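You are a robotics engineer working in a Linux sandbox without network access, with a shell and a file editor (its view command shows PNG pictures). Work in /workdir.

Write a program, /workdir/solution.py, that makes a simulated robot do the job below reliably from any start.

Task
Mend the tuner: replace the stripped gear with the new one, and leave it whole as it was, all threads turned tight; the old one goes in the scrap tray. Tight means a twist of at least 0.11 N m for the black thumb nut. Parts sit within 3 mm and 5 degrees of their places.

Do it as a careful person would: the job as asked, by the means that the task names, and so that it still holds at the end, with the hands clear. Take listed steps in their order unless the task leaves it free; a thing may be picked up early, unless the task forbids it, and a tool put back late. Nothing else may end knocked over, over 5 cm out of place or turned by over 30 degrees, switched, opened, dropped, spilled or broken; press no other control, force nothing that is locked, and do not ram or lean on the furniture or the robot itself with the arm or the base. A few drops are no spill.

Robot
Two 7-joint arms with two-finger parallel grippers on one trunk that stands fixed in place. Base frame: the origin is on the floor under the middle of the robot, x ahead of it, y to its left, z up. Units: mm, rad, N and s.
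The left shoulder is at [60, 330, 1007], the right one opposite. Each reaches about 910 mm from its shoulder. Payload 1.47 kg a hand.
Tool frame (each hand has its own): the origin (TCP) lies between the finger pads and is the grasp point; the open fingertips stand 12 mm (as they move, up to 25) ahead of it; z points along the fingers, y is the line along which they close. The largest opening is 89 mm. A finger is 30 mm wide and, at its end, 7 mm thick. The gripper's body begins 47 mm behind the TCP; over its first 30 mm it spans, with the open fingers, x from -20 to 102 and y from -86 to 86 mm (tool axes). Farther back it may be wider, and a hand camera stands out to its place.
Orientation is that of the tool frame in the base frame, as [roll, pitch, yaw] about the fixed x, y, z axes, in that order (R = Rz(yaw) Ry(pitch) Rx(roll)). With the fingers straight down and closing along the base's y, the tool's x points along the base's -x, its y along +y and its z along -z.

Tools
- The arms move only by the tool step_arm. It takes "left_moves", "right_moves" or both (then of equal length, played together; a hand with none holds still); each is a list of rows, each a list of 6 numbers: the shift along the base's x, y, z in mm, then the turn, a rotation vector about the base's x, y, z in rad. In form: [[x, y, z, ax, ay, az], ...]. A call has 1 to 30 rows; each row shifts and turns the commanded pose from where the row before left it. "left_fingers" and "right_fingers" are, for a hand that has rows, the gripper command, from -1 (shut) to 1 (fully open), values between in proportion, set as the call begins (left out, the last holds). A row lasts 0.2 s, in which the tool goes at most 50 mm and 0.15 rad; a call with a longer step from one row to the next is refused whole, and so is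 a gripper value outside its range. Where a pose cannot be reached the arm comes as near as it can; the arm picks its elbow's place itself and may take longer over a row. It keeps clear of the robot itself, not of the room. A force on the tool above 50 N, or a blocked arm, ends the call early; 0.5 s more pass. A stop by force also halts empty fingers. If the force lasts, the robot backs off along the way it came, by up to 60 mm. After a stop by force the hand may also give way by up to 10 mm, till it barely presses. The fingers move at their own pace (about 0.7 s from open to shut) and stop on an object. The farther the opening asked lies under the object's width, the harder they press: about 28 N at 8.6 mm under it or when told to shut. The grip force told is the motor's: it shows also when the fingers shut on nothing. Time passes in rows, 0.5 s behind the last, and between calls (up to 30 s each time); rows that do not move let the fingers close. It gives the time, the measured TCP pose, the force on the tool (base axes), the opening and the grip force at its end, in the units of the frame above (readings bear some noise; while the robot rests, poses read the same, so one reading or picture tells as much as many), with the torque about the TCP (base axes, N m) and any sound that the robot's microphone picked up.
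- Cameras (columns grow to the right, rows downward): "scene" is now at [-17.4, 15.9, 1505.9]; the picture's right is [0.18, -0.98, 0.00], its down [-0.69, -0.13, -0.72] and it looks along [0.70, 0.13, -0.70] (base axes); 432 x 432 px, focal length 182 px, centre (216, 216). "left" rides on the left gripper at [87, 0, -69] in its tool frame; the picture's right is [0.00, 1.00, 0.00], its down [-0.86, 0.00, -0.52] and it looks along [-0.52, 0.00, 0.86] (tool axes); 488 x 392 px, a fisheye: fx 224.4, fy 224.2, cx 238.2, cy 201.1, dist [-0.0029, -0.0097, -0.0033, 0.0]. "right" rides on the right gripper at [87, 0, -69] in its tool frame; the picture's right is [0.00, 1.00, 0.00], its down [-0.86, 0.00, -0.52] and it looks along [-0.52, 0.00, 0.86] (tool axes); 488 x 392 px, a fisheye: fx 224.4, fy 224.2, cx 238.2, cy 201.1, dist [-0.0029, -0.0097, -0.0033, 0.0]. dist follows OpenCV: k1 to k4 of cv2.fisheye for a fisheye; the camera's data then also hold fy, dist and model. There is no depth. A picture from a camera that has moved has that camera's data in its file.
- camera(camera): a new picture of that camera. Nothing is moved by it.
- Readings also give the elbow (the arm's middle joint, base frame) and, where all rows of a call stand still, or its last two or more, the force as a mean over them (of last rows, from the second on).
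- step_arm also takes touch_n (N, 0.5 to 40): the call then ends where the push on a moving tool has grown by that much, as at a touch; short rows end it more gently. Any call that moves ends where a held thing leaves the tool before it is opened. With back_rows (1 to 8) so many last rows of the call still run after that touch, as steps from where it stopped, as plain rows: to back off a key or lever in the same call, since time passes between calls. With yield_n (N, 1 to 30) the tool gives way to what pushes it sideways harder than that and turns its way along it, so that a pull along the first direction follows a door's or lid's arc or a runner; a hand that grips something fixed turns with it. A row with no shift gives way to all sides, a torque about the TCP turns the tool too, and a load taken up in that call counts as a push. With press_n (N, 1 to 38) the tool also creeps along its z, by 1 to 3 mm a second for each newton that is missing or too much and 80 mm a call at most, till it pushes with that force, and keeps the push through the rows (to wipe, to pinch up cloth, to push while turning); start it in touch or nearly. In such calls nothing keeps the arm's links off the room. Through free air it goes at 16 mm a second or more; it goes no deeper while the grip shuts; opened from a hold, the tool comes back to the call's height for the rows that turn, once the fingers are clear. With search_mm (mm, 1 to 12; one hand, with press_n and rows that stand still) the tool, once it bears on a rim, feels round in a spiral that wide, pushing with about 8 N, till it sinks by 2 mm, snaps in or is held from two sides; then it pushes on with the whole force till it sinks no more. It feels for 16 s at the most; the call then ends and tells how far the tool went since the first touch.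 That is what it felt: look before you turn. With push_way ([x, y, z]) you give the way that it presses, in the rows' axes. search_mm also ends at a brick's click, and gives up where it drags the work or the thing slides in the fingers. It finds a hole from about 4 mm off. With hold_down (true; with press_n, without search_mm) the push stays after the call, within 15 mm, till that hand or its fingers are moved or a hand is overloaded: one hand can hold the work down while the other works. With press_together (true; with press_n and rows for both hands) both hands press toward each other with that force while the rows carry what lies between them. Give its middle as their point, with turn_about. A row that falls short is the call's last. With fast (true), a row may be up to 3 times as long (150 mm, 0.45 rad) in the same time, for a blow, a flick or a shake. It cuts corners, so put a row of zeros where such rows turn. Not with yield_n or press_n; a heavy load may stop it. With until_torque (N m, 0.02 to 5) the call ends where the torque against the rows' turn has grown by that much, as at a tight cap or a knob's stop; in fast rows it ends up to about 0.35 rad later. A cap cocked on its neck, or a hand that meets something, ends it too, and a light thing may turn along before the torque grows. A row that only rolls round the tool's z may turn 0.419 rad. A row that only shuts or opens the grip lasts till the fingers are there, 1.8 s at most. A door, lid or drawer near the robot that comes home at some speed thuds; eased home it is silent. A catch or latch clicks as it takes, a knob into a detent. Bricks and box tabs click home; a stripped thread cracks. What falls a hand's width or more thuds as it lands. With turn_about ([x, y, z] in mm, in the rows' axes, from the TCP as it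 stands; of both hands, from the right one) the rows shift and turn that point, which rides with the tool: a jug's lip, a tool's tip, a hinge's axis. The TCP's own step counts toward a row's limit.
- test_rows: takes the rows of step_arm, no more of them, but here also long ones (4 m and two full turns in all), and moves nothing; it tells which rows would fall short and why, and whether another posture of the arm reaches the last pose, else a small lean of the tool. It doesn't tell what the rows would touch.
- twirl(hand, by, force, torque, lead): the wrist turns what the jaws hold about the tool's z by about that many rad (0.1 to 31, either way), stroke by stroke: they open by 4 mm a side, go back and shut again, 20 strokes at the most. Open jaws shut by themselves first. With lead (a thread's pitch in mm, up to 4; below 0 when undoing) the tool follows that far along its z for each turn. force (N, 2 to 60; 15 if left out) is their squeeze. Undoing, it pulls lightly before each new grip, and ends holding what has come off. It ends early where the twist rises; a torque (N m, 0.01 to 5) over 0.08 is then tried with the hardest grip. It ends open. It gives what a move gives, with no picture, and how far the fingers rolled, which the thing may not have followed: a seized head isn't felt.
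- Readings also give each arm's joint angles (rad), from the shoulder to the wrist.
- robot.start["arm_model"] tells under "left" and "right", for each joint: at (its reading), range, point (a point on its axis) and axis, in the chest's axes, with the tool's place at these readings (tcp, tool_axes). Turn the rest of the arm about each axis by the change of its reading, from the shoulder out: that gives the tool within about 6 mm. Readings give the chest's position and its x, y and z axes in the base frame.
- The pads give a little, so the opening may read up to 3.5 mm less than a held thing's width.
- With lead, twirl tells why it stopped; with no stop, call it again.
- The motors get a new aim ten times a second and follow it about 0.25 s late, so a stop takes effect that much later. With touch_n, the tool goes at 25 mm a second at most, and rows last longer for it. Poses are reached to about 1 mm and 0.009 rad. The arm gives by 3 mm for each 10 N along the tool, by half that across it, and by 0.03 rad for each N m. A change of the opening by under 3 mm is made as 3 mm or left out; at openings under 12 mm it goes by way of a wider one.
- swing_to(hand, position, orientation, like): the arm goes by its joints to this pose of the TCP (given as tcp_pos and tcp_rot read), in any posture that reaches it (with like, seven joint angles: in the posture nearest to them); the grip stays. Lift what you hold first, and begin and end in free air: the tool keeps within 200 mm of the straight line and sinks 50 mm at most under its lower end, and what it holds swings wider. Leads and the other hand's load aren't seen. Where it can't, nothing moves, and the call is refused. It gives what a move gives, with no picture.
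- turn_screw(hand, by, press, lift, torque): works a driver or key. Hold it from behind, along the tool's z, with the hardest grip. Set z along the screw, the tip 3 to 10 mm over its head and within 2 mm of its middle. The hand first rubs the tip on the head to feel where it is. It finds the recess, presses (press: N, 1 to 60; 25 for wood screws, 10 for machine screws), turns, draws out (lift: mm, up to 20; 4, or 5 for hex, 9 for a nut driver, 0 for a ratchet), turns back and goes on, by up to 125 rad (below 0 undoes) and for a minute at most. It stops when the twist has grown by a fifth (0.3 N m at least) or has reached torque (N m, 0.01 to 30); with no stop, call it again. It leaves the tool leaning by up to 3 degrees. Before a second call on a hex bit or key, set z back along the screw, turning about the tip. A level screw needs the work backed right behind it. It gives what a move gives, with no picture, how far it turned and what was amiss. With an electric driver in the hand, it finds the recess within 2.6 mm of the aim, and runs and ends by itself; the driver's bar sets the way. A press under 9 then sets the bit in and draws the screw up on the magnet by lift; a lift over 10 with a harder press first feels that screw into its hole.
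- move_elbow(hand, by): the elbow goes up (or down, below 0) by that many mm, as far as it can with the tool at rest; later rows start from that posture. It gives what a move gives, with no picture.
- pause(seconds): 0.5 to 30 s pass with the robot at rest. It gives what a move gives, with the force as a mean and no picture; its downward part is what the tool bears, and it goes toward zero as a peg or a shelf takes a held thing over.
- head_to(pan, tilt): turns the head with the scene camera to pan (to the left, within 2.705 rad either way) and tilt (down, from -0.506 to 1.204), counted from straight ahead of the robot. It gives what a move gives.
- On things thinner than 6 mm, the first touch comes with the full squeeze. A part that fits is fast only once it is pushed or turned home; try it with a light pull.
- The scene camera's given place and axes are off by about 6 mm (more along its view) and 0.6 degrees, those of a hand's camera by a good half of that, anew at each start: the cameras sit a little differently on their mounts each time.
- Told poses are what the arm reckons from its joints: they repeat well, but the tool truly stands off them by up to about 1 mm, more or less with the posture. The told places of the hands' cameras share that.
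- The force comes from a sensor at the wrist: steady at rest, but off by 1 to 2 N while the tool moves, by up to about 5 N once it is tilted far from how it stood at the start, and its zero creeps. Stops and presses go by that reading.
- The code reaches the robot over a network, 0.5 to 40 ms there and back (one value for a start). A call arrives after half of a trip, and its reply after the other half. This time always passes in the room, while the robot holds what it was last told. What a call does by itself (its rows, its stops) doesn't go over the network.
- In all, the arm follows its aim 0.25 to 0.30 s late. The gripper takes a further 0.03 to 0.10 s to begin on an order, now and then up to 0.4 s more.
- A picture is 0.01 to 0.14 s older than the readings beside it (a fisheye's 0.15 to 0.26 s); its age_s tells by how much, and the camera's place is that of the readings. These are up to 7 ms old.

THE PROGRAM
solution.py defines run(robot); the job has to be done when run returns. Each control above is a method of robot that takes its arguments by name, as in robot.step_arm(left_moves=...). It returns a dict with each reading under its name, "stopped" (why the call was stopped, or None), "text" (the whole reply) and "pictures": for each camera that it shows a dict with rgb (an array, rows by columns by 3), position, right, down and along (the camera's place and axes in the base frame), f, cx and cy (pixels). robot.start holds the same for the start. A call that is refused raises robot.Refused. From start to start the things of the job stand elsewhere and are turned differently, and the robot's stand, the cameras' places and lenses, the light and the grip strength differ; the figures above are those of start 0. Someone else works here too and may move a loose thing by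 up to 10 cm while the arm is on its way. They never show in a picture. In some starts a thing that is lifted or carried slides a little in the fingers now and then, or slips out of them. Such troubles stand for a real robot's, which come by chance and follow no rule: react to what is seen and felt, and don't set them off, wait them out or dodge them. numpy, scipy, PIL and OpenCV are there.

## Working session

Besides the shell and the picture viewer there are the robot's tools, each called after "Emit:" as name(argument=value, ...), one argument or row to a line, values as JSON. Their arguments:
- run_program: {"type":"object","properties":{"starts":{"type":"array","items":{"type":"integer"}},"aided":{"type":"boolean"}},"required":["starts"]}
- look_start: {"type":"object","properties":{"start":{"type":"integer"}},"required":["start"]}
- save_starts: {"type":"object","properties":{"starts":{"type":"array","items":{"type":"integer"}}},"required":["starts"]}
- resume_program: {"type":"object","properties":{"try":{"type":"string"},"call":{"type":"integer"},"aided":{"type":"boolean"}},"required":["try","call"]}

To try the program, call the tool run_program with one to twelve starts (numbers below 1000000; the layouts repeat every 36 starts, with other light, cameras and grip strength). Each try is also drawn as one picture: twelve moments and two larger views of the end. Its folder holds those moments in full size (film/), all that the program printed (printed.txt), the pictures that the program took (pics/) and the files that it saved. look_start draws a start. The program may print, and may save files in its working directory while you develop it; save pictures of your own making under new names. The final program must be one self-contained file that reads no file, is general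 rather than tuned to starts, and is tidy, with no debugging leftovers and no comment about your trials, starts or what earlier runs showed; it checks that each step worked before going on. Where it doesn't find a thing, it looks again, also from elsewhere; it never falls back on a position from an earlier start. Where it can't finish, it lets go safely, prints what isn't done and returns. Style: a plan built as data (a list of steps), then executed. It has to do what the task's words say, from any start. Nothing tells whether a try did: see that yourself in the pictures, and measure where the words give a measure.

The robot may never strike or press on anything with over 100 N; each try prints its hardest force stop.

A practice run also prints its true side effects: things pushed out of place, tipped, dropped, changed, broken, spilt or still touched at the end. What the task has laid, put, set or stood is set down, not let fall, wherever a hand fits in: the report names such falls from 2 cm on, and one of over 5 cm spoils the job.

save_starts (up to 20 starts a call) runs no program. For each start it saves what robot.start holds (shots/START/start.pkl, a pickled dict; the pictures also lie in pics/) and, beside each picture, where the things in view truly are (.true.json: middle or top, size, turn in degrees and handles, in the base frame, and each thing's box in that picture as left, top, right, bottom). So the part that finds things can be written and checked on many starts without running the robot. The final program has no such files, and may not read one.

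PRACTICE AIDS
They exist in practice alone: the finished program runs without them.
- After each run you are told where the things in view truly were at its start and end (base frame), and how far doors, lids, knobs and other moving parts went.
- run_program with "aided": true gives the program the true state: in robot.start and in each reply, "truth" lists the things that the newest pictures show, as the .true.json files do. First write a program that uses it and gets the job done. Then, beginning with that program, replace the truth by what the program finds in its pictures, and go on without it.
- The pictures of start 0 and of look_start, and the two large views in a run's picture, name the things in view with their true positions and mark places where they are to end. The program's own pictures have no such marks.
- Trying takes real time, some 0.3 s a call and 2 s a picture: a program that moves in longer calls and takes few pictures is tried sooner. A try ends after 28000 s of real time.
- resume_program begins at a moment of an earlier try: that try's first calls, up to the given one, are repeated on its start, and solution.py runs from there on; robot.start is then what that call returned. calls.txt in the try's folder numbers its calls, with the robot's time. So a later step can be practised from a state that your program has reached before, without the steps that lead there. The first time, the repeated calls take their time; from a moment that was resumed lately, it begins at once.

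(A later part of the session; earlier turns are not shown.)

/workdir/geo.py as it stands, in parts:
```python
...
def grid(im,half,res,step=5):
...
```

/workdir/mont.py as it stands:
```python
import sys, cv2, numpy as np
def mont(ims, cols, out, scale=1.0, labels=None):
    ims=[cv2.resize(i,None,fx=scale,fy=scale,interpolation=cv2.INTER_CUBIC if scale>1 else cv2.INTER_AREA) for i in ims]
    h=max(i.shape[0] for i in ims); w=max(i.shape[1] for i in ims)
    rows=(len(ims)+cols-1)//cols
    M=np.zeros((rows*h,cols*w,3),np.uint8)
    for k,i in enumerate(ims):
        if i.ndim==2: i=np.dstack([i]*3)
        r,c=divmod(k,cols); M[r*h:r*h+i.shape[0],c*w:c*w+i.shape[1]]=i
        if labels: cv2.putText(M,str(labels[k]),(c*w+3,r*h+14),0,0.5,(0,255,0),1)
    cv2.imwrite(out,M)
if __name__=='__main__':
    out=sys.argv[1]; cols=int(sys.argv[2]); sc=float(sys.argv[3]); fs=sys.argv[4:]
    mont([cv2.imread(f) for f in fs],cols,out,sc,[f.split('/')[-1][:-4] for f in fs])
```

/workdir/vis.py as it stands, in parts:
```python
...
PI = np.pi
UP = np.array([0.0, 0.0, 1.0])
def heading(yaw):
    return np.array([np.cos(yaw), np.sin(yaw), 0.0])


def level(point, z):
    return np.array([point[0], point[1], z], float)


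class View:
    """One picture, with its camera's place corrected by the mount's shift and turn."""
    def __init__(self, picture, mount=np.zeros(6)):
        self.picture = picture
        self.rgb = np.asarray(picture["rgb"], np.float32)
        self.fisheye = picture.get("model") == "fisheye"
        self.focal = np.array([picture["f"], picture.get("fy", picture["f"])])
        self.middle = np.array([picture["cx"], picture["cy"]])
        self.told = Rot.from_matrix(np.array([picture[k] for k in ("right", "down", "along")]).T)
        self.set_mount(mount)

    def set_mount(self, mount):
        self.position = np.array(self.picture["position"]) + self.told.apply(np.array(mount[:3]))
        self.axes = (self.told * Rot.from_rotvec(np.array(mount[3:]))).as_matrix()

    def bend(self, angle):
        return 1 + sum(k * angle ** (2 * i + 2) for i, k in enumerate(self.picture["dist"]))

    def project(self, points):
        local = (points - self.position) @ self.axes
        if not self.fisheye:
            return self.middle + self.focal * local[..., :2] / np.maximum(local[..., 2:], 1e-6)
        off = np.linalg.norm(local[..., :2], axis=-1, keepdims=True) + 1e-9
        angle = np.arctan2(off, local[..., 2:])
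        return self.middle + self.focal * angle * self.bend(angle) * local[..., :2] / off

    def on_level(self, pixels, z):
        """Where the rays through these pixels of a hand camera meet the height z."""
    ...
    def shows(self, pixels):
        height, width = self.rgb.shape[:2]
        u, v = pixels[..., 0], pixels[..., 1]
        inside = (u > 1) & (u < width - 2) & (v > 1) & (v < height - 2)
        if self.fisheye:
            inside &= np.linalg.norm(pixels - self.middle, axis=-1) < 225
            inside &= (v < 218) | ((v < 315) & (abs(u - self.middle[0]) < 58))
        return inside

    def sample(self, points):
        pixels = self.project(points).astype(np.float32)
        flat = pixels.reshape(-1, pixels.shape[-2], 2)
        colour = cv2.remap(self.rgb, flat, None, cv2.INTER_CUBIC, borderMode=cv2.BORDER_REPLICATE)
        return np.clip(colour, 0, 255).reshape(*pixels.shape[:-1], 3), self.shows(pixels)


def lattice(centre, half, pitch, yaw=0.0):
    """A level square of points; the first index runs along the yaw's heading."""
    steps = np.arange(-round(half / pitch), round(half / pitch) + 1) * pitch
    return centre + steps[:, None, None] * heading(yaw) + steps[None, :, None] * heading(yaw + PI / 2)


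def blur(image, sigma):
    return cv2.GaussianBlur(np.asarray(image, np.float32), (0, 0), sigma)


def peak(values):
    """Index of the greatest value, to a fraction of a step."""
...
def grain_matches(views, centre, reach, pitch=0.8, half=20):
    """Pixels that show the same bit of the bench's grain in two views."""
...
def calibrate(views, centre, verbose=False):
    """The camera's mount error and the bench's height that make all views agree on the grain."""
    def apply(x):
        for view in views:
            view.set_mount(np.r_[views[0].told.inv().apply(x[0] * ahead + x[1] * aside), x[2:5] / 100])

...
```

```bash
cd /workdir; cat > t_cal2.py <<'EOF'
from vis import *; from geo import L; import glob,time,pickle
np.set_printoptions(suppress=True,linewidth=150)
for s in (1,2,4,6,8,12):
    D=[L(glob.glob(f'runs/011_start{s}/*_{n}.pkl')[0]) for n in ('cal0','cal1','cal2','top','survey')]
    c=level(D[0]['pos'],860); views=[View(d['pic']) for d in D]
    m,h=calibrate(views,c); found=grain_matches(views,level(c,h),4)
    f0=views[0].focal.copy(); m0=views[0].middle.copy()
    aside = views[0].told.apply([1, 0, 0]); ahead = np.cross(aside, UP)
    def misfit(x,use):
        x=x*use
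        for k,view in enumerate(views):
            view.set_mount(np.r_[views[0].told.inv().apply(x[0] * ahead + x[1] * aside), x[2:5] / 100])
            view.focal=f0*(1+x[6]/100); view.middle=m0+x[7:9]
            o=x[9+6*k:15+6*k]; view.position=view.position+o[:3]; view.axes=Rot.from_rotvec(o[3:]/1000).as_matrix()@view.axes
        ends = np.zeros((2, len(found), 3))
        for side, (k, view) in itertools.product(range(2), enumerate(views)):
            rows = found[:, side] == k
            ends[side, rows] = view.on_level(found[rows, 2 + 2 * side:4 + 2 * side], c[2] + x[5])
        return np.r_[(ends[0] - ends[1])[:, :2].ravel(),x[9:]*np.tile([1,1,1,.5,.5,.5],5)*1.0]
    print('start',s,D[0]['hand'],len(found))
    for name,idx in (('base',range(6)),('lens',range(9)),('pose',list(range(6))+list(range(9,39))),('all',range(39))):
        use=np.zeros(39); use[list(idx)]=1
        x=optimize.least_squares(misfit,np.zeros(39),args=(use,),loss='soft_l1',f_scale=.3).x*use
        e=np.linalg.norm(misfit(x,use)[:-30].reshape(-1,2),axis=1)
        print('  ',name,np.median(e).round(3),x[:9].round(2))
    print(x[9:].reshape(5,6).round(1))
EOF
python t_cal2.py
```

```text
start 1 right 621
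   base 0.312 [-4.32  0.17  0.08 -0.4  -0.25  0.13 -0.    0.   -0.  ]
   lens 0.308 [-4.53  0.1  -0.49 -0.08 -0.27 -0.54  0.38  0.6   1.36]
   pose 0.145 [-4.51  0.07 -0.17 -0.4  -0.13  1.15 -0.    0.    0.  ]
   all 0.151 [-4.79  0.03 -0.3  -0.29 -0.19  0.8   0.37  0.21  0.27]
[[ 0.1  0.1 -0.   0.5  0.9  0.2]
 [-0.4 -0.1  0.2 -0.1  0.1 -0.1]
 [ 0.1 -0.1  0.2  0.5  2.6 -0.3]
 [ 0.1  0.  -0.   0.1  0.9  0.3]
 [ 0.   0.1 -0.7  1.   0.8 -0.1]]
start 2 left 667
   base 0.437 [ 7.31 -0.22 -0.43  0.83 -1.09  3.06  0.    0.    0.  ]
   lens 0.328 [ 5.92  0.36 -1.15  0.46 -0.71  0.88  1.55 -0.04  1.57]
   pose 0.181 [ 7.84  0.68 -0.49  0.47 -1.31  4.49  0.   -0.    0.  ]
   all 0.176 [ 7.48  0.63 -0.63  0.49 -1.34  3.94  0.52  0.03  0.37]
[[-0.4  0.1 -0.6 -0.3  1.7 -0.2]
 [-0.  -0.1  0.3  0.3  2.8 -0.3]
 [-0.1  0.2  0.2 -0.3  3.4 -0.1]
 [ 0.1 -0.1  0.3  0.3  1.7  0.2]
 [ 1.4 -0.1 -1.   0.1  6.   0.4]]
start 4 right 579
   base 0.44 [ 2.39 -2.48 -0.13  0.65 -0.94 -0.54  0.    0.    0.  ]
   lens 0.425 [ 2.34 -2.23  0.44  1.07 -0.92  0.01 -0.23  1.11 -1.47]
   pose 0.159 [ 3.02 -2.32 -0.11  0.56 -0.47  1.13 -0.    0.    0.  ]
   all 0.151 [ 2.57 -2.32 -0.29  0.8  -0.39  0.54  0.62  0.47  0.38]
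[[-0.1 -0.1  0.8 -1.4 -0.1 -0.1]
 [-0.2  0.1 -0.1 -0.5 -0.5 -0.3]
 [ 0.  -0.1 -0.1  0.   0.  -1. ]
 [ 0.  -0.1 -0.   0.9 -1.1  0.7]
 [ 0.2  0.2 -0.2  0.1 -0.2  0.5]]
start 6 right 452
   base 0.33 [ 0.16 -1.48 -0.67  0.19 -0.19  2.64  0.   -0.    0.  ]
   lens 0.316 [-0.44 -1.67 -0.57 -0.13 -0.29  2.05  0.44 -0.9  -0.39]
   pose 0.188 [ 0.6  -1.49 -0.67  0.19 -0.31  3.58  0.   -0.   -0.  ]
   all 0.18 [-0.05 -1.51 -0.69  0.31 -0.29  3.07  0.58  0.19 -0.14]
[[ 0.3  0.1 -0.3 -0.8  0.2 -0.7]
 [-0.1 -0.   0.2 -0.2  0.2  0. ]
 [-0.1 -0.1  0.1 -0.4 -0.2 -1.8]
 [ 0.2  0.1  0.2  0.2 -0.3  1.1]
 [-0.1 -0.1 -0.5  0.3 -0.7  0.8]]
start 8 right 461
   base 0.351 [ 2.12  2.21 -0.28 -0.02  0.74  3.88 -0.    0.    0.  ]
   lens 0.349 [ 2.01  2.18  0.15 -0.2   0.69  4.15 -0.09 -0.42 -1.08]
   pose 0.164 [ 2.52  3.02 -0.17 -0.37  1.    4.19 -0.   -0.   -0.  ]
   all 0.165 [ 2.16  2.94 -0.13 -0.14  0.91  3.95  0.3   0.4  -0.2 ]
[[-0.1 -0.2 -0.3 -0.6 -0.6 -0.4]
 [ 0.  -0.   0.2  0.1 -0.5  0.3]
 [-0.1  0.1 -0.   0.6 -1.3  0.1]
 [ 0.1 -0.   0.2  0.1 -0.5 -0.7]
 [ 0.   0.2 -0.1  0.3 -1.   0.6]]
start 12 right 474
   base 0.334 [ 4.44  1.24 -0.13  0.1  -0.48  7.51  0.   -0.   -0.  ]
   lens 0.289 [ 3.46  1.04 -0.19  0.55 -0.68  6.34  0.92  0.7  -0.03]
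   pose 0.183 [ 5.36  1.03 -0.06  0.18 -0.6   9.12 -0.   -0.    0.  ]
   all 0.164 [ 4.82  1.08 -0.12  0.5  -0.63  8.58  0.52  0.7  -0.05]
[[-0.3  0.  -0.1 -0.8 -0.2 -0.1]
 [ 0.1  0.1  0.3 -0.3  0.6 -0.1]
 [-0.  -0.1 -0.1 -1.2  0.1 -0.9]
 [-0.1  0.   0.2  0.6 -1.7  0.6]
 [ 0.4 -0.1 -1.1  0.1 -0.2  0.2]]
```

```bash
cd /workdir; cat > t_cal.py <<'EOF'
from vis import *; from geo import L,grid; import glob,time,pickle
from mont import mont
out={}; ims=[]
def show(v,c,half,res,yaw):
    col,_=v.sample(lattice(c,half,res,yaw)); return col[:,:,::-1].astype(np.uint8).copy()
if __name__=='__main__':
  for s in (1,2,4,6,8,12):
    D=[L(glob.glob(f'runs/011_start{s}/*_{n}.pkl')[0]) for n in ('cal0','cal1','cal2','top','survey')]
    c=level(D[0]['pos'],860)
    m,h=calibrate([View(d['pic']) for d in D],c)
    out[s]=(m,h)
    if s in (1,4):
        t=D[0]['known']['stripped gear']['centre']; st=np.array([495+round((t[0]-495)/35.355)*35.355,28.3+round((t[1]-28.3)/35.355)*35.355,0])
        ims.append(grid(show(View(D[3]['pic'],m),level(st,h+37),50,0.125,np.radians(-135)),50,0.125,5))
  pickle.dump(out,open('cal.pkl','wb'))
  mont(ims,2,'v/a.png')
EOF
python t_cal.py
```

```text
(no output)
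```

View /workdir/v/a.png

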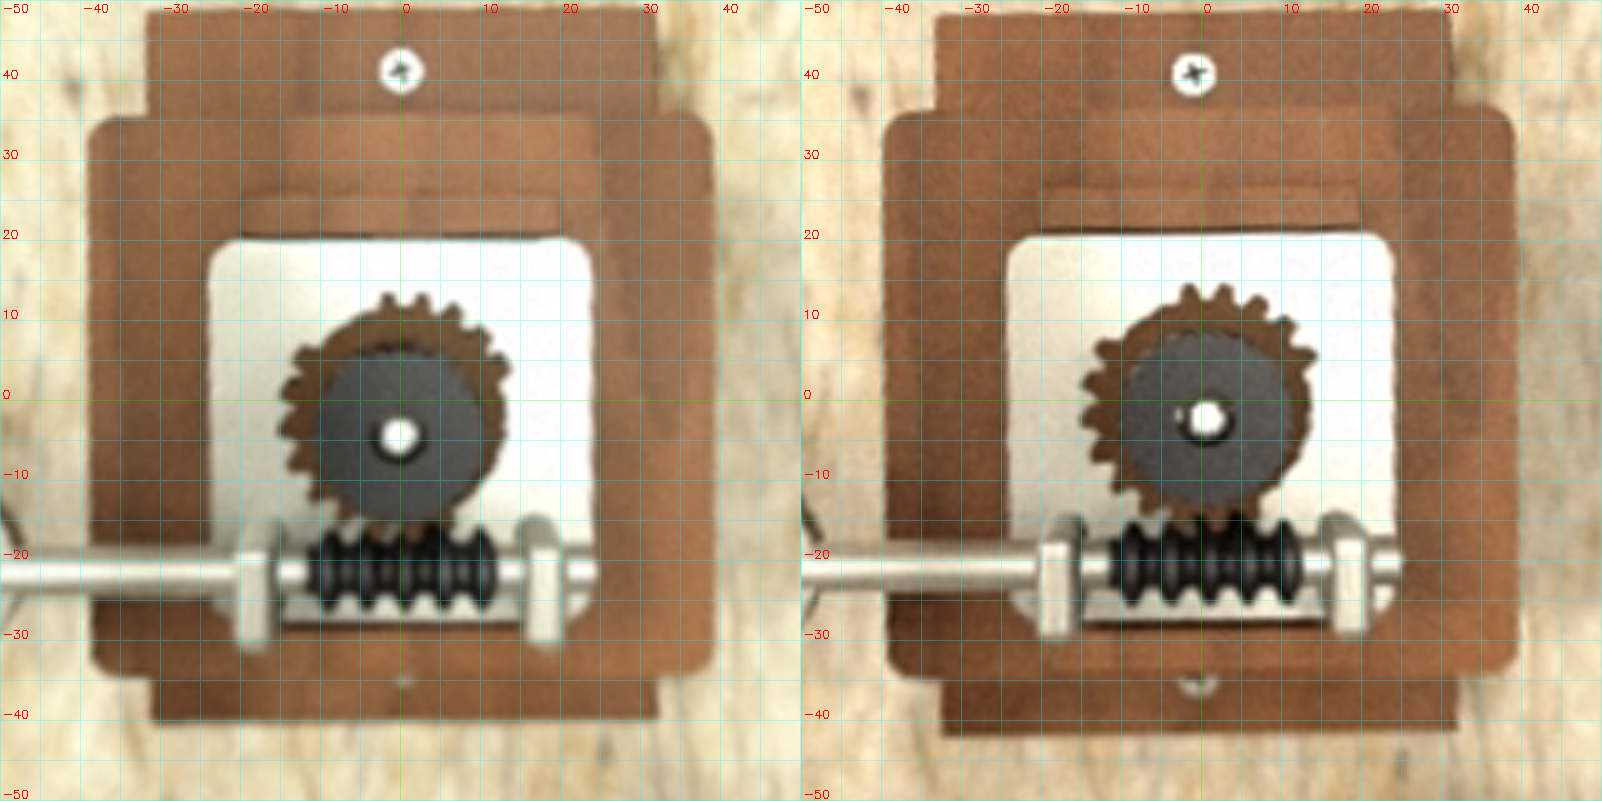

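```bash
cd /workdir; cat > t_a.py <<'EOF'
from vis import *; from geo import L,grid; import glob,time,pickle
from mont import mont; from t_cal import show
cal=pickle.load(open('cal.pkl','rb')); ims=[];lab=[]
for s in (1,4,6):
    m,h=cal[s]
    for n in ('far_new','near_new','at_new','grip_new','up_new','gear_over','gear_near','gear_down'):
        d=L(glob.glob(f'runs/011_start{s}/*_{n}.pkl')[0]); t=d['known']['new gear']
        v=View(d['pic'],m); c=np.array(t['centre'])+[0,0,h-860+5]; e=v.project(c).round().astype(int)
        ims.append(d['pic']['rgb'][e[1]-40:e[1]+40,e[0]-40:e[0]+40,::-1]); lab.append(f'{s} {n}')
    for n in ('nut_up','nut_carried','nut_low','far_bla','near_bla','grip_bla','nut_over','nut_near'):
        d=L(glob.glob(f'runs/011_start{s}/*_{n}.pkl')[0]); t=d['known']['black thumb nut']
        v=View(d['pic'],m); c=np.array(t['centre'])+[0,0,h-860]; e=v.project(c).round().astype(int)
        ims.append(d['pic']['rgb'][max(0,e[1]-40):e[1]+40,max(0,e[0]-40):e[0]+40,::-1]); lab.append(f'{s} {n}')
mont(ims,8,'v/a.png',3,lab)
EOF
python t_a.py
```

```text
(no output)
```

View /workdir/v/a.png

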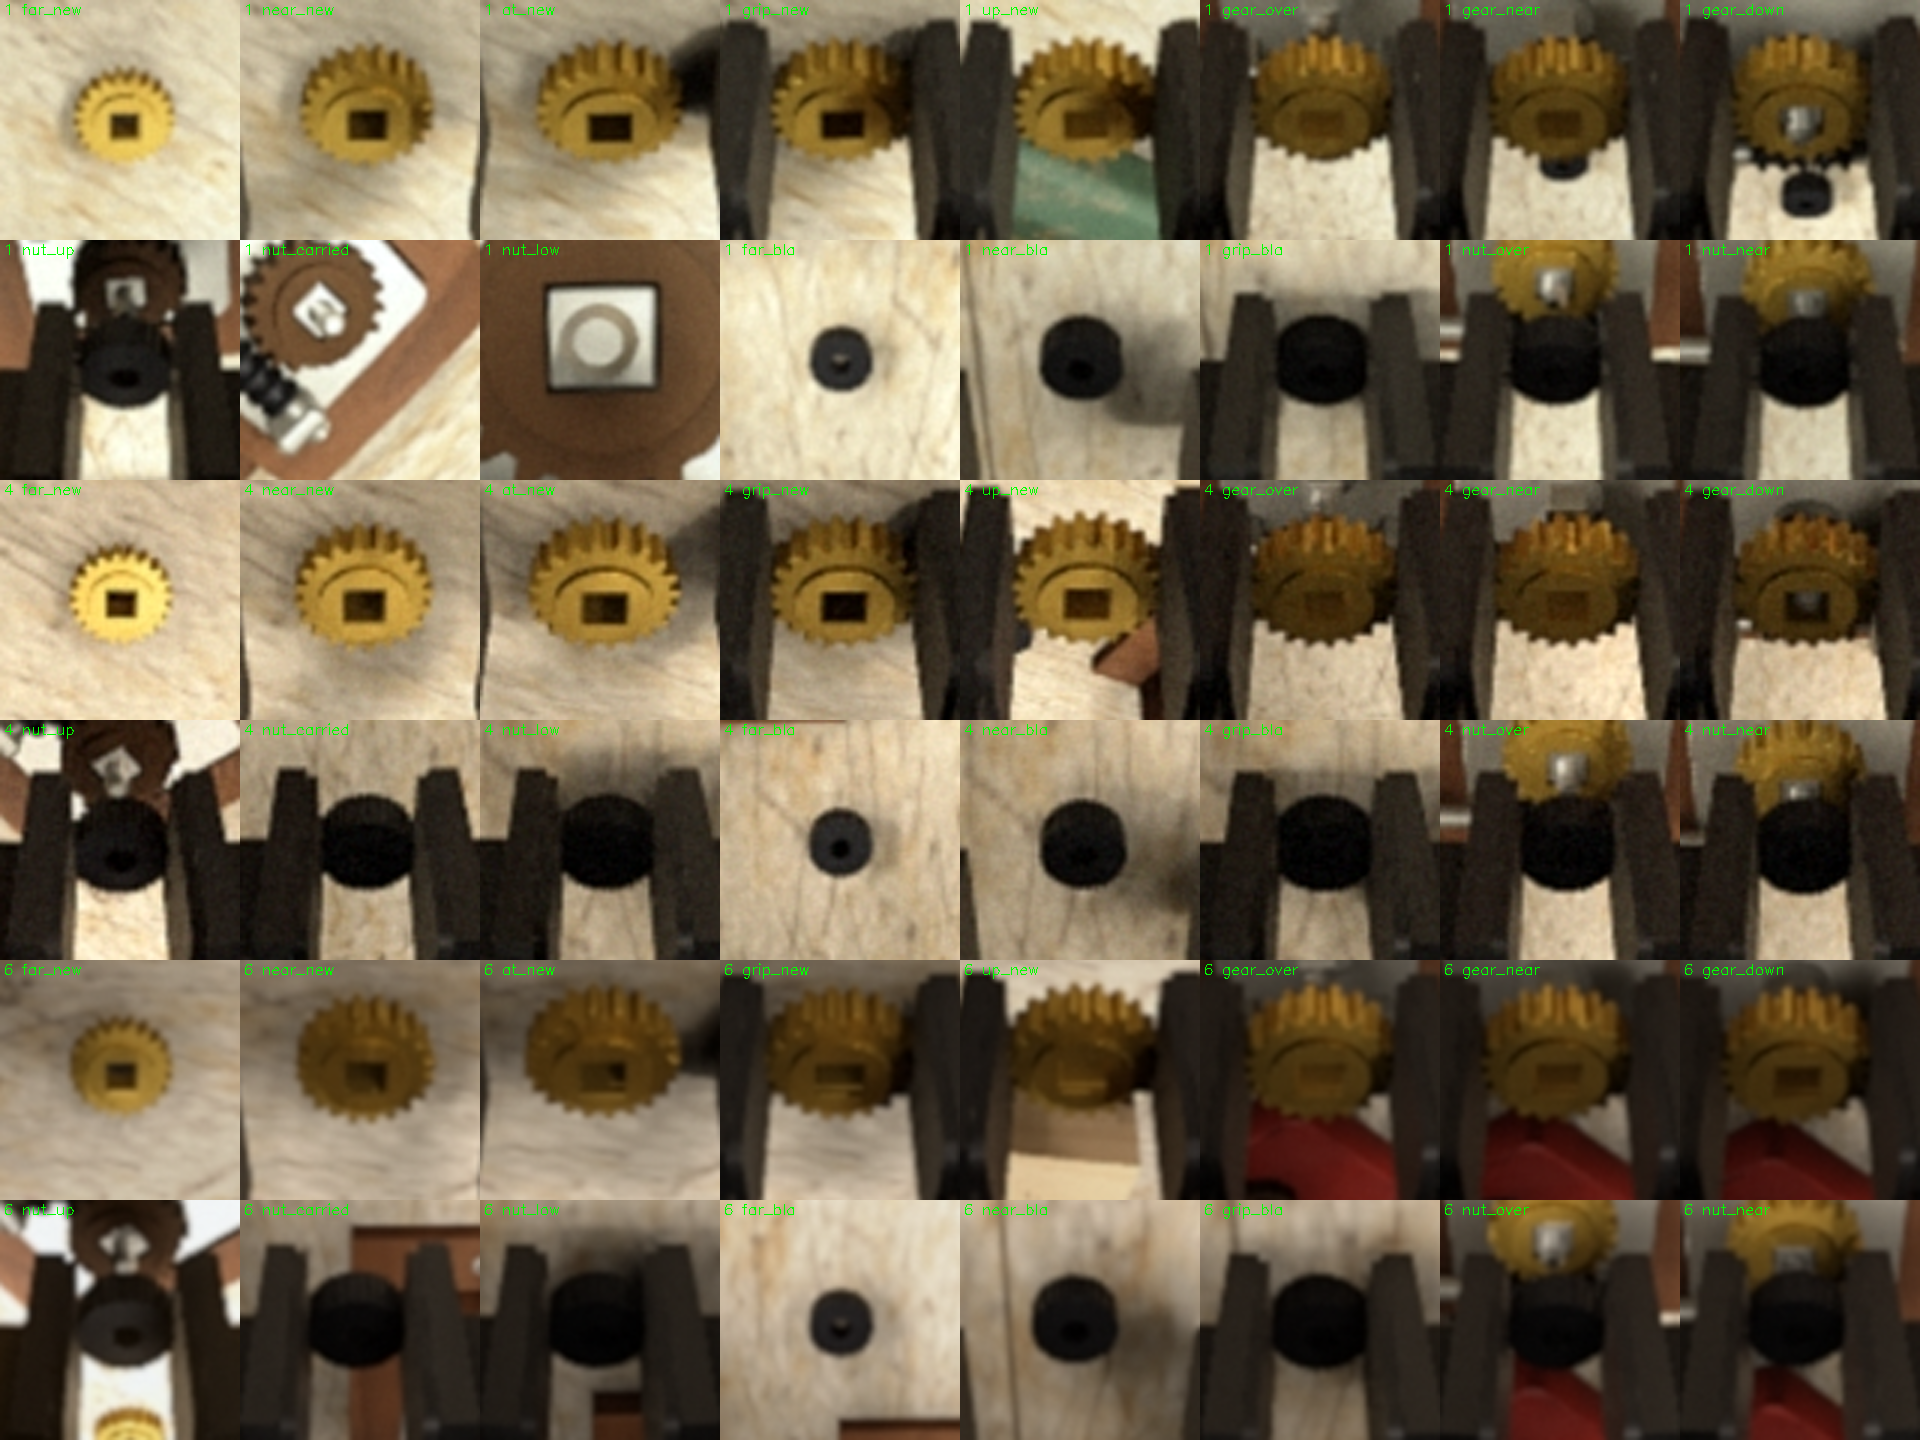

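```bash
cd /workdir; cat >> vis.py <<'EOF'


# ---------------------------------------------------------------- finding things

PLATE_TOP, BLOCK_TOP, TRAY_RIM = 37.0, 33.0, 22.0
GEAR_SEAT, NUT_SEAT, STUD_TOP = 40.0, 50.0, 57.0


def white_of(colour, seen):
    """The colour of the bare bench: the brightest wide surface in sight."""
    light = colour.sum(-1)
    low, high = np.percentile(light[seen], [70, 95])
    return np.median(colour[seen & (light >= low) & (light <= high)], axis=0) + 1


def shades(view, points):
    """Red, green and blue at these points as shares of the bench's, and where they are seen."""
    colour, seen = view.sample(points)
    return np.moveaxis(colour / view.white, -1, 0), seen


def ring_mean(values, inner, outer, pitch):
    steps = np.arange(-int(outer / pitch), int(outer / pitch) + 1) * pitch
    off = np.hypot(*np.meshgrid(steps, steps))
    kernel = ((off >= inner) & (off <= outer)).astype(np.float32)
    return cv2.filter2D(np.asarray(values, np.float32), -1, kernel / kernel.sum(), borderType=cv2.BORDER_CONSTANT)


def ramp(values, low, high):
    return np.clip((values - low) / (high - low), 0, 1)


def find_bench_height(views, centre):
    """The height at which the views, laid flat, look most alike."""
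    heights = np.arange(600.0, 1060.0, 5.0)
    scores = np.zeros(len(heights))
    for k, z in enumerate(heights):
        laid = [shades(view, lattice(level(centre, z), 350, 5)) for view in views]
        laid = [(blur(np.minimum(rgb[2], 1), 0.7) - blur(np.minimum(rgb[2], 1), 4), seen) for rgb, seen in laid]
        for (a, seen_a), (b, seen_b) in itertools.combinations(laid, 2):
            both = seen_a & seen_b
            scores[k] += (a * b)[both].sum() / np.sqrt(((a * a)[both].sum() + 10) * ((b * b)[both].sum() + 10))
    return heights[0] + 5 * peak(scores)[0]


def tuner_guesses(views, centre, half=400, pitch=2.5):
    """Places that show a dark middle on a bright plate on a brown block, the likeliest first."""
    total = 0
    for view in views:
        top, _ = shades(view, lattice(centre + NUT_SEAT * UP, half, pitch))
        (red, green, blue), seen = shades(view, lattice(centre + PLATE_TOP * UP, half, pitch))
        brown = ramp(red / (blue + 0.05), 1.15, 1.5) * ramp(red, 0.15, 0.3) * ramp(green / (blue + 0.05), 0.9, 1.1)
        dark = ring_mean(ramp(top[0], 0.75, 0.45), 0, 9, pitch)
        bright = ring_mean(ramp(blue, 0.45, 0.8) * (1 - brown), 14, 24, pitch)
        total = total + dark * bright * ring_mean(brown * seen, 29, 37, pitch) ** 2
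    best = np.argwhere((total == ndimage.maximum_filter(total, 31)) & (total > 0.01))
    points = lattice(centre, half, pitch)
    return sorted(((total[r, c], points[r, c]) for r, c in best), key=lambda guess: -guess[0])


def find_tray(views, centre, half=400, pitch=2.0):
    """The red tray's middle and the heading of its short side, or None."""
    points = lattice(centre + (TRAY_RIM - 6) * UP, half, pitch)
    votes, counts = 0, 0.3
    for view in views:
        (red, green, blue), seen = shades(view, points)
        votes = votes + seen * ramp(red / (green + 0.03), 1.7, 2.1) * ramp(green / (blue + 0.02), 1.35, 1.15) * (red > 0.15)
        counts = counts + seen
    red = ndimage.binary_closing(votes / counts > 0.3, iterations=3)
    best = None
    for outline in cv2.findContours(red.astype(np.uint8), cv2.RETR_EXTERNAL, cv2.CHAIN_APPROX_SIMPLE)[0]:
        corners = cv2.boxPoints(cv2.minAreaRect(outline))[:, ::-1] * pitch
        short, long = sorted((corners[1] - corners[0], corners[2] - corners[1]), key=np.linalg.norm)
        misfit = abs(np.linalg.norm(short) - 90) + abs(np.linalg.norm(long) - 120)
        if misfit < 40 and cv2.contourArea(outline) * pitch ** 2 > 6000 and (best is None or misfit < best[0]):
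            best = misfit, level(points[0, 0, :2] + corners.mean(0), centre[2]), np.arctan2(short[1], short[0])
    return best and best[1:]
EOF
python - <<'EOF'
import re
s=open('/workdir/vis.py').read()
s=s.replace('''        self.set_mount(mount)

    def set_mount''','''        self.set_mount(mount)
        pixels = np.moveaxis(np.indices(self.rgb.shape[1::-1]), 0, -1).transpose(1, 0, 2)
        colours = self.rgb[self.shows(pixels)]
        light = colours.sum(-1)
        low, high = np.percentile(light, [80, 95])
        self.white = np.median(colours[(light >= low) & (light <= high)], axis=0) + 1

    def set_mount''',1)
s=re.sub(r'def white_of.*?\n\n\n','',s,flags=re.S,count=1)
open('/workdir/vis.py','w').write(s)
EOF
cat > t_b.py <<'EOF'
from vis import *; from geo import L; import glob,time,json
np.set_printoptions(suppress=True,linewidth=150)
for s in range(36):
    d=L(f'shots/{s}/start.pkl'); T={}
    for f in glob.glob(f'shots/{s}/pics/*.true.json'):
        j=json.load(open(f)); j=j if isinstance(j,list) else j.get('things',j)
        for t in j: T[t['name']]=t
    views=[View(p) for p in d['pictures'].values()]
    t=time.time()
    h=find_bench_height(views,[550,0]); c=np.array([550,0,h])
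    g=tuner_guesses(views,c); tr=find_tray(views,c)
    st=np.array(T['stripped gear']['centre']); ty=np.array(T['scrap tray']['centre'])
    print(s,round(h),[(round(float(a),3),(p-st)[:2].round().tolist()) for a,p in g[:2]],tr and ((tr[0]-ty)[:2].round(),round((np.degrees(tr[1])-T['scrap tray']['yaw']+90)%180-90)),round(time.time()-t,1))
EOF
python t_b.py
```

```text
Traceback (most recent call last):
  File "/workdir/t_b.py", line 12, in <module>
    st=np.array(T['stripped gear']['centre']); ty=np.array(T['scrap tray']['centre'])
                                                           ~^^^^^^^^^^^^^^
KeyError: 'scrap tray'
```

```bash
cd /workdir; ls shots/0/pics; python - <<'EOF'
import json,glob
for f in sorted(glob.glob('/workdir/shots/0/pics/*.true.json')):
    j=json.load(open(f)); print(f,[t['name'] for t in j])
EOF
```

```text
000_left.json
000_left.png
000_left.true.json
000_right.json
000_right.png
000_right.true.json
000_scene.json
000_scene.png
000_scene.true.jsonTraceback (most recent call last):
  File "<stdin>", line 3, in <module>
TypeError: string indices must be integers, not 'str'
```

```bash
cd /workdir; head -c 600 shots/0/pics/000_scene.true.json; echo; python - <<'EOF'
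import json,glob
for f in sorted(glob.glob('/workdir/shots/0/pics/*.true.json')):
    j=json.load(open(f)); print(f,list(j), [t['name'] for t in j['things']])
EOF
```

```text
{"time_s": 0.0, "things": [{"name": "new gear", "centre": [483.0, -13.0, 865.0], "size": [28.0, 28.0, 10.0], "yaw": 122.0, "tilt": 0, "foot_top_z": [860.0, 870.0], "box": [240, 239, 246, 245]}, {"name": "black thumb nut", "centre": [601.0, 64.0, 914.0], "size": [18.0, 18.0, 8.0], "yaw": -135.0, "tilt": 0, "foot_top_z": [910.0, 918.0]}, {"name": "stripped gear", "centre": [601.0, 64.0, 905.0], "size": [28.0, 28.0, 10.0], "yaw": -135.0, "tilt": 0, "foot_top_z": [900.0, 910.0]}, {"name": "scrap tray inside", "top": [731.0, 137.0, 864.0], "size": [80.0, 110.0], "yaw": -140.0}, {"name": "maple chip
/workdir/shots/0/pics/000_left.true.json ['time_s', 'things'] ['new gear', 'black thumb nut', 'stripped gear', 'scrap tray inside', 'maple chip', 'drill switch', 'open gear tuner', 'drill feed lever', 'drill chuck', 'drill quill']
/workdir/shots/0/pics/000_right.true.json ['time_s', 'things'] ['new gear', 'black thumb nut', 'stripped gear', 'scrap tray inside', 'maple chip', 'drill switch', 'open gear tuner', 'drill feed lever', 'drill chuck', 'drill quill']
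/workdir/shots/0/pics/000_scene.true.json ['time_s', 'things'] ['new gear', 'black thumb nut', 'stripped gear', 'scrap tray inside', 'maple chip', 'drill switch', 'open gear tuner', 'drill feed lever', 'drill chuck', 'drill quill']
```

```bash
cd /workdir; sed -i "s/ty=np.array(T\['scrap tray'\]\['centre'\])/ty=np.array(T['scrap tray inside']['top'])/; s/T\['scrap tray'\]\['yaw'\]/T['scrap tray inside']['yaw']/" t_b.py; python t_b.py
```

```text
0 855 [(0.146, [189.0, -109.0]), (0.136, [9.0, 6.0])] None 0.7
1 869 [(0.117, [206.0, -28.0]), (0.104, [179.0, -100.0])] (array([-16.,   0.]), 0) 0.7
2 600 [(0.068, [252.0, 62.0]), (0.068, [242.0, 10.0])] None 0.7
3 854 [(0.141, [9.0, -4.0]), (0.131, [199.0, -109.0])] (array([22., 10.]), -1) 0.7
4 862 [(0.377, [-8.0, -4.0]), (0.103, [222.0, -44.0])] (array([-3., -1.]), 0) 0.7
5 855 [(0.144, [-6.0, -4.0]), (0.142, [232.0, -22.0])] None 0.7
6 867 [(0.334, [-10.0, 4.0]), (0.143, [178.0, -108.0])] (array([3., 4.]), 1) 0.7
7 862 [(0.161, [-4.0, 2.0]), (0.156, [222.0, -18.0])] (array([0., 4.]), 0) 0.7
8 868 [(0.148, [214.0, -16.0]), (0.079, [-231.0, -173.0])] (array([-11.,   5.]), 0) 0.7
9 839 [(0.143, [272.0, -32.0]), (0.131, [16.0, 1.0])] (array([24.,  5.]), 1) 0.8
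10 600 [(0.106, [79.0, 160.0]), (0.096, [222.0, 47.0])] None 0.7
11 865 [(0.287, [-14.0, -2.0]), (0.164, [179.0, -97.0])] None 0.8
12 860 [(0.287, [-4.0, -2.0]), (0.138, [199.0, -102.0])] None 0.8
13 876 [(0.409, [-12.0, -0.0]), (0.114, [185.0, -106.0])] (array([-5., -4.]), 1) 0.7
14 849 [(0.13, [214.0, -106.0]), (0.118, [12.0, -6.0])] (array([18., -1.]), 0) 0.7
15 864 [(0.289, [-2.0, -2.0]), (0.134, [192.0, -100.0])] (array([-5., -3.]), 1) 0.7
16 848 [(0.104, [212.0, -107.0]), (0.085, [286.0, -37.0])] (array([23.,  1.]), 2) 0.7
17 869 [(0.291, [-6.0, 2.0]), (0.106, [179.0, -106.0])] (array([-9.,  2.]), -1) 0.7
18 859 [(0.133, [-8.0, -0.0]), (0.119, [149.0, -123.0])] None 0.7
19 858 [(0.145, [-4.0, 2.0]), (0.09, [274.0, -46.0])] (array([ 8., -2.]), 0) 0.7
20 876 [(0.252, [-18.0, 2.0]), (0.166, [194.0, -10.0])] (array([-18.,  -2.]), 1) 0.7
21 868 [(0.149, [209.0, -20.0]), (0.122, [-18.0, 2.0])] (array([-11.,   2.]), 3) 0.7
22 855 [(0.304, [6.0, 2.0]), (0.131, [196.0, -96.0])] (array([6., 5.]), 2) 0.7
23 860 [(0.137, [-11.0, -4.0]), (0.111, [236.0, -90.0])] (array([3., 0.]), -2) 0.7
24 854 [(0.312, [0.0, 1.0]), (0.164, [212.0, -104.0])] (array([13.,  8.]), 1) 0.7
25 851 [(0.177, [16.0, 2.0]), (0.125, [199.0, -100.0])] None 0.7
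26 859 [(0.126, [-161.0, -249.0]), (0.124, [224.0, -72.0])] (array([ 6., -2.]), 1) 0.7
27 857 [(0.261, [5.0, 2.0]), (0.101, [242.0, -50.0])] (array([6., 7.]), 1) 0.7
28 860 [(0.358, [-2.0, -3.0]), (0.145, [248.0, -46.0])] (array([-7.,  1.]), -1) 0.7
29 880 [(0.406, [-18.0, -8.0]), (0.127, [178.0, -103.0])] (array([-11.,   6.]), 2) 0.7
30 860 [(0.09, [176.0, -107.0]), (0.079, [209.0, -42.0])] (array([-3.,  4.]), 0) 0.8
31 870 [(0.1, [164.0, -110.0]), (0.09, [-208.0, -198.0])] None 0.8
32 882 [(0.39, [-28.0, 4.0]), (0.098, [179.0, -12.0])] (array([-7.,  4.]), -1) 0.8
33 865 [(0.171, [4.0, -0.0]), (0.103, [224.0, -13.0])] (array([ 2., -1.]), -1) 0.7
34 868 [(0.118, [212.0, -22.0]), (0.055, [129.0, 386.0])] (array([-12.,  -5.]), 0) 0.8
35 852 [(0.128, [286.0, -60.0]), (0.093, [2.0, -0.0])] (array([25.,  0.]), -3) 0.8
```

```bash
cd /workdir; python - <<'EOF'
s=open('vis.py').read()
old=s[s.index("        if self.fisheye:\n            inside"):s.index("        return inside\n")]
new='''        if self.fisheye:
            across, down = np.moveaxis(abs(pixels - self.middle) / self.focal, -1, 0)
            down = down * np.sign(v - self.middle[1])
            fingers = (down > 0.08) & (across > 0.26) & (across < 0.45 + 1.3 * down)
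            inside &= (np.hypot(across, down) < 1.0) & (down < 0.52) & ~fingers
'''
s=s.replace(old,new)
s+='''

def match_pattern(view, centre, pattern, size, reach, yaws, pitch):
    """The place and yaw at which a flat light-and-dark pattern fits best, and how well."""
    points = lattice(centre, size + reach, pitch)
    (_, _, blue), _ = shades(view, points)
    offsets = lattice(np.zeros(3), size, pitch)
    scores = []
    for yaw in yaws:
        drawn = blur(pattern(offsets @ heading(yaw), offsets @ heading(yaw + PI / 2)), 0.7)
        scores.append(cv2.matchTemplate(blue.astype(np.float32), drawn, cv2.TM_CCOEFF_NORMED))
    scores = np.array(scores)
    turn, *shift = peak(scores)
    place = centre + np.append(np.array(shift) - (scores.shape[1] - 1) / 2, 0) * pitch
    return place, np.interp(turn, np.arange(len(yaws)), yaws), scores.max()


def off_plate(a, b):
    """Distance outside the plate's edge; a runs from the stud toward the worm, b along the worm."""
    a, b = abs(a - 3.5) - 20, abs(b) - 20
    return np.hypot(np.maximum(a, 0), np.maximum(b, 0)) + np.minimum(np.maximum(a, b), 0) - 4


def tuner_pattern(a, b):
    worm = (abs(a - 20) < 5) & (abs(b) < 11)
    shaft = (abs(a - 20) < 2.5) & (b < -12)
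    return ((off_plate(a, b) < 0) & (np.hypot(a, b) > 14) & ~worm) | shaft


def plate_edge_pattern(a, b):
    off = off_plate(a, b)
    return -off * np.exp(-off ** 2 / 2) * ((a < 11) | ((a > 25.5) & (abs(b) < 12)))


def find_tuner(view, guess):
    """The stud's foot on the bench, the heading from it to the worm, and how well they fit."""
    place, yaw, score = match_pattern(view, guess + PLATE_TOP * UP, tuner_pattern, 32, 60, np.arange(-PI, PI, PI / 36), 1.0)
    return level(place, guess[2]), yaw, score


def fit_tuner(view, stud, yaw):
    place, yaw, score = match_pattern(view, stud + PLATE_TOP * UP, plate_edge_pattern, 32, 7, yaw + np.linspace(-0.12, 0.12, 17), 0.25)
    return level(place, stud[2]), yaw, score
'''
open('vis.py','w').write(s)
EOF
cat > t_c.py <<'EOF'
from vis import *; from geo import L,grid; import glob,time,pickle
np.set_printoptions(suppress=True,linewidth=150)
cal=pickle.load(open('cal.pkl','rb'))
for s in (1,2,4,6,8,12):
    m,h=cal[s]; print(s)
    for n in ('survey','cal0','cal1','cal2','top','over','at_nut','top_old','top_bare','top_new','top_end'):
        f=glob.glob(f'runs/011_start{s}/*_{n}.pkl')
        if not f or (s in (2,12) and n.startswith('top_')): continue
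        d=L(f[0]); v=View(d['pic'],m)
        if n=='survey':
            t=d['known']['stripped gear']['centre']; st=np.array([495+round((t[0]-495)/35.355)*35.355,28.3+round((t[1]-28.3)/35.355)*35.355,h])
        t0=time.time(); p,y,sc=find_tuner(v,st+[20,-15,0]); t1=time.time()
        q,y2,sc2=fit_tuner(v,st,np.radians(-135)); R=np.array([heading(-3*PI/4),heading(-PI/4)])
        print(f'  {n:9}',(R@(p-st)).round(1),round(np.degrees(y)),f'{sc:.2f} |',(R@(q-st)).round(2),round(np.degrees(y2),1),f'{sc2:.2f}',d['known']['open gear tuner']['yaw'])
print(t1-t0,time.time()-t1)
EOF
python t_c.py
```

```text
1
  survey    [7.7 0.4] 45 0.72 | [ 0.32 -0.31] -134.5 0.24 -135.0
  cal0      [-0.1  0.3] -131 0.61 | [ 0.49 -0.3 ] -134.3 0.29 -135.0
  cal1      [-1.5  0.1] -132 0.53 | [-0.66 -0.39] -134.9 0.28 -135.0
  cal2      [-0.9 -0. ] -138 0.59 | [-0.09  0.44] -135.3 0.29 -135.0
  top       [0.3 0.1] -135 0.79 | [0.43 0.04] -134.9 0.36 -135.0
  over      [-0.9 -0.4] -134 0.46 | [-0.28 -0.68] -134.6 0.28 -135.0
  at_nut    [57.2  0.6] -135 0.44 | [-0.65 -0.21] -134.9 0.19 -135.0
  top_old   [ 0.7 -0.7] -134 0.78 | [ 0.69 -0.76] -134.6 0.36 -135.0
  top_bare  [0.4 0. ] -135 0.60 | [ 0.44 -0.2 ] -134.7 0.34 -135.0
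  top_new   [-0.8 -0.2] -134 0.71 | [-0.65 -0.31] -135.1 0.38 -135.0
  top_end   [-0.3 -0.3] -136 0.77 | [-0.28 -0.34] -136.1 0.37 -136.0
2
  survey    [-0.8  0.9] -129 0.70 | [ 0.2  -0.53] -134.4 0.23 -135.0
  cal0      [0. 0.] -133 0.65 | [ 0.56 -0.46] -134.6 0.28 -135.0
  cal1      [-0.5 -0.6] -140 0.62 | [0.44 0.15] -135.1 0.31 -135.0
  cal2      [-1.1 -0.5] -137 0.62 | [-0.51  0.01] -135.1 0.28 -135.0
  top       [-0.2 -1.1] -135 0.84 | [-0.06 -1.02] -134.9 0.35 -135.0
  over      [-34.2  51.8] -61 0.38 | [-3.46  6.44] -134.9 0.06 104.0
  at_nut    [55.2 -1.3] -130 0.47 | [-0.8  -1.04] -135.1 0.18 -135.0
4
  survey    [8.2 0.3] 44 0.71 | [ 0.69 -0.32] -134.4 0.26 -135.0
  cal0      [-0.2  0.1] -132 0.64 | [ 0.49 -0.5 ] -134.2 0.34 -135.0
  cal1      [-0.8  0.5] -131 0.58 | [-0.03  0.01] -134.7 0.30 -135.0
  cal2      [-0.2 -0.3] -138 0.63 | [0.24 0.26] -135.0 0.33 -135.0
  top       [-0.3  0.2] -134 0.81 | [-0.18 -0.05] -134.5 0.39 -135.0
  over      [-0.6  0.8] -135 0.44 | [0.14 0.62] -135.2 0.30 -135.0
  at_nut    [57.6  1.1] -126 0.45 | [-0.1   0.65] -134.6 0.21 -135.0
  top_old   [-0.5  1. ] -134 0.80 | [-0.4   0.67] -134.5 0.37 -135.0
  top_bare  [-0.8 -0.5] -134 0.60 | [-0.59 -0.78] -134.7 0.35 -135.0
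  top_new   [-0.2  0. ] -134 0.73 | [-0.08 -0.09] -134.7 0.40 -135.0
  top_end   [-0.6  0.4] -132 0.79 | [-0.58  0.39] -133.0 0.39 -134.0
6
  survey    [ 7.9 -0.6] 44 0.69 | [ 0.61 -1.08] -135.4 0.20 -135.0
  cal0      [ 0.2 -0.8] -132 0.58 | [ 0.76 -1.35] -134.6 0.26 -135.0
  cal1      [-1.1 -0.9] -132 0.54 | [-0.35 -1.24] -135.3 0.28 -135.0
  cal2      [-0.8 -1. ] -138 0.62 | [-0.27 -0.45] -135.3 0.27 -135.0
  top       [ 0.1 -0.7] -135 0.79 | [ 0.2  -0.81] -135.0 0.35 -135.0
  over      [-1.5 -1. ] -134 0.45 | [-0.92 -1.08] -135.0 0.28 -135.0
  at_nut    [54.3 -2.3] -120 0.44 | [-0.45 -0.99] -135.2 0.22 -135.0
  top_old   [-0.3 -1.1] -133 0.77 | [-0.14 -1.26] -133.5 0.35 -134.0
  top_bare  [-0.  -0.3] -134 0.58 | [ 0.18 -0.78] -133.9 0.32 -134.0
  top_new   [-0.8 -0.9] -135 0.69 | [-0.62 -1.  ] -134.8 0.35 -135.0
  top_end   [-0.3 -0.3] -134 0.76 | [-0.16 -0.52] -133.6 0.36 -134.0
8
  survey    [ 8.8 -0.1] 45 0.70 | [ 1.53 -0.79] -135.1 0.28 -135.0
  cal0      [ 0.2 -0.1] -131 0.61 | [ 0.84 -0.77] -134.7 0.34 -135.0
  cal1      [-0.5 -0.7] -132 0.56 | [ 0.36 -1.07] -135.2 0.30 -135.0
  cal2      [-0.1 -0.6] -138 0.60 | [ 0.48 -0.22] -135.7 0.32 -135.0
  top       [ 0.6 -0.9] -135 0.79 | [ 0.77 -0.89] -135.2 0.37 -135.0
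  over      [56.4 -0.2] -136 0.54 | [ 0.26 -0.76] -135.6 0.28 -135.0
  at_nut    [56.3 -0.2] -136 0.53 | [-0.02 -0.42] -135.2 0.23 -135.0
  top_old   [0.8 0.3] -134 0.77 | [0.9  0.21] -133.7 0.37 -134.0
  top_bare  [0.8 0.1] -134 0.58 | [ 1.09 -0.09] -133.7 0.34 -134.0
12
  survey    [ 7.9 -0.6] 44 0.66 | [ 0.56 -1.18] -134.8 0.27 -135.0
  cal0      [ 0.1 -0.6] -131 0.60 | [ 0.49 -1.24] -134.7 0.34 -135.0
  cal1      [-1.2 -0.9] -133 0.54 | [-0.36 -1.1 ] -135.1 0.30 -135.0
  cal2      [-0.3 -0.6] -137 0.62 | [ 0.21 -0.48] -135.5 0.34 -135.0
  top       [-0.3 -0.3] -135 0.79 | [-0.15 -0.17] -134.9 0.36 -135.0
  over      [33.8 64.6] -24 0.34 | [-5.58 -0.89] -134.9 0.07 -147.0
  at_nut    [54.6 -1.9] -128 0.57 | [-0.89 -0.61] -135.0 0.22 -135.0
0.03586220741271973 0.056481122970581055
```

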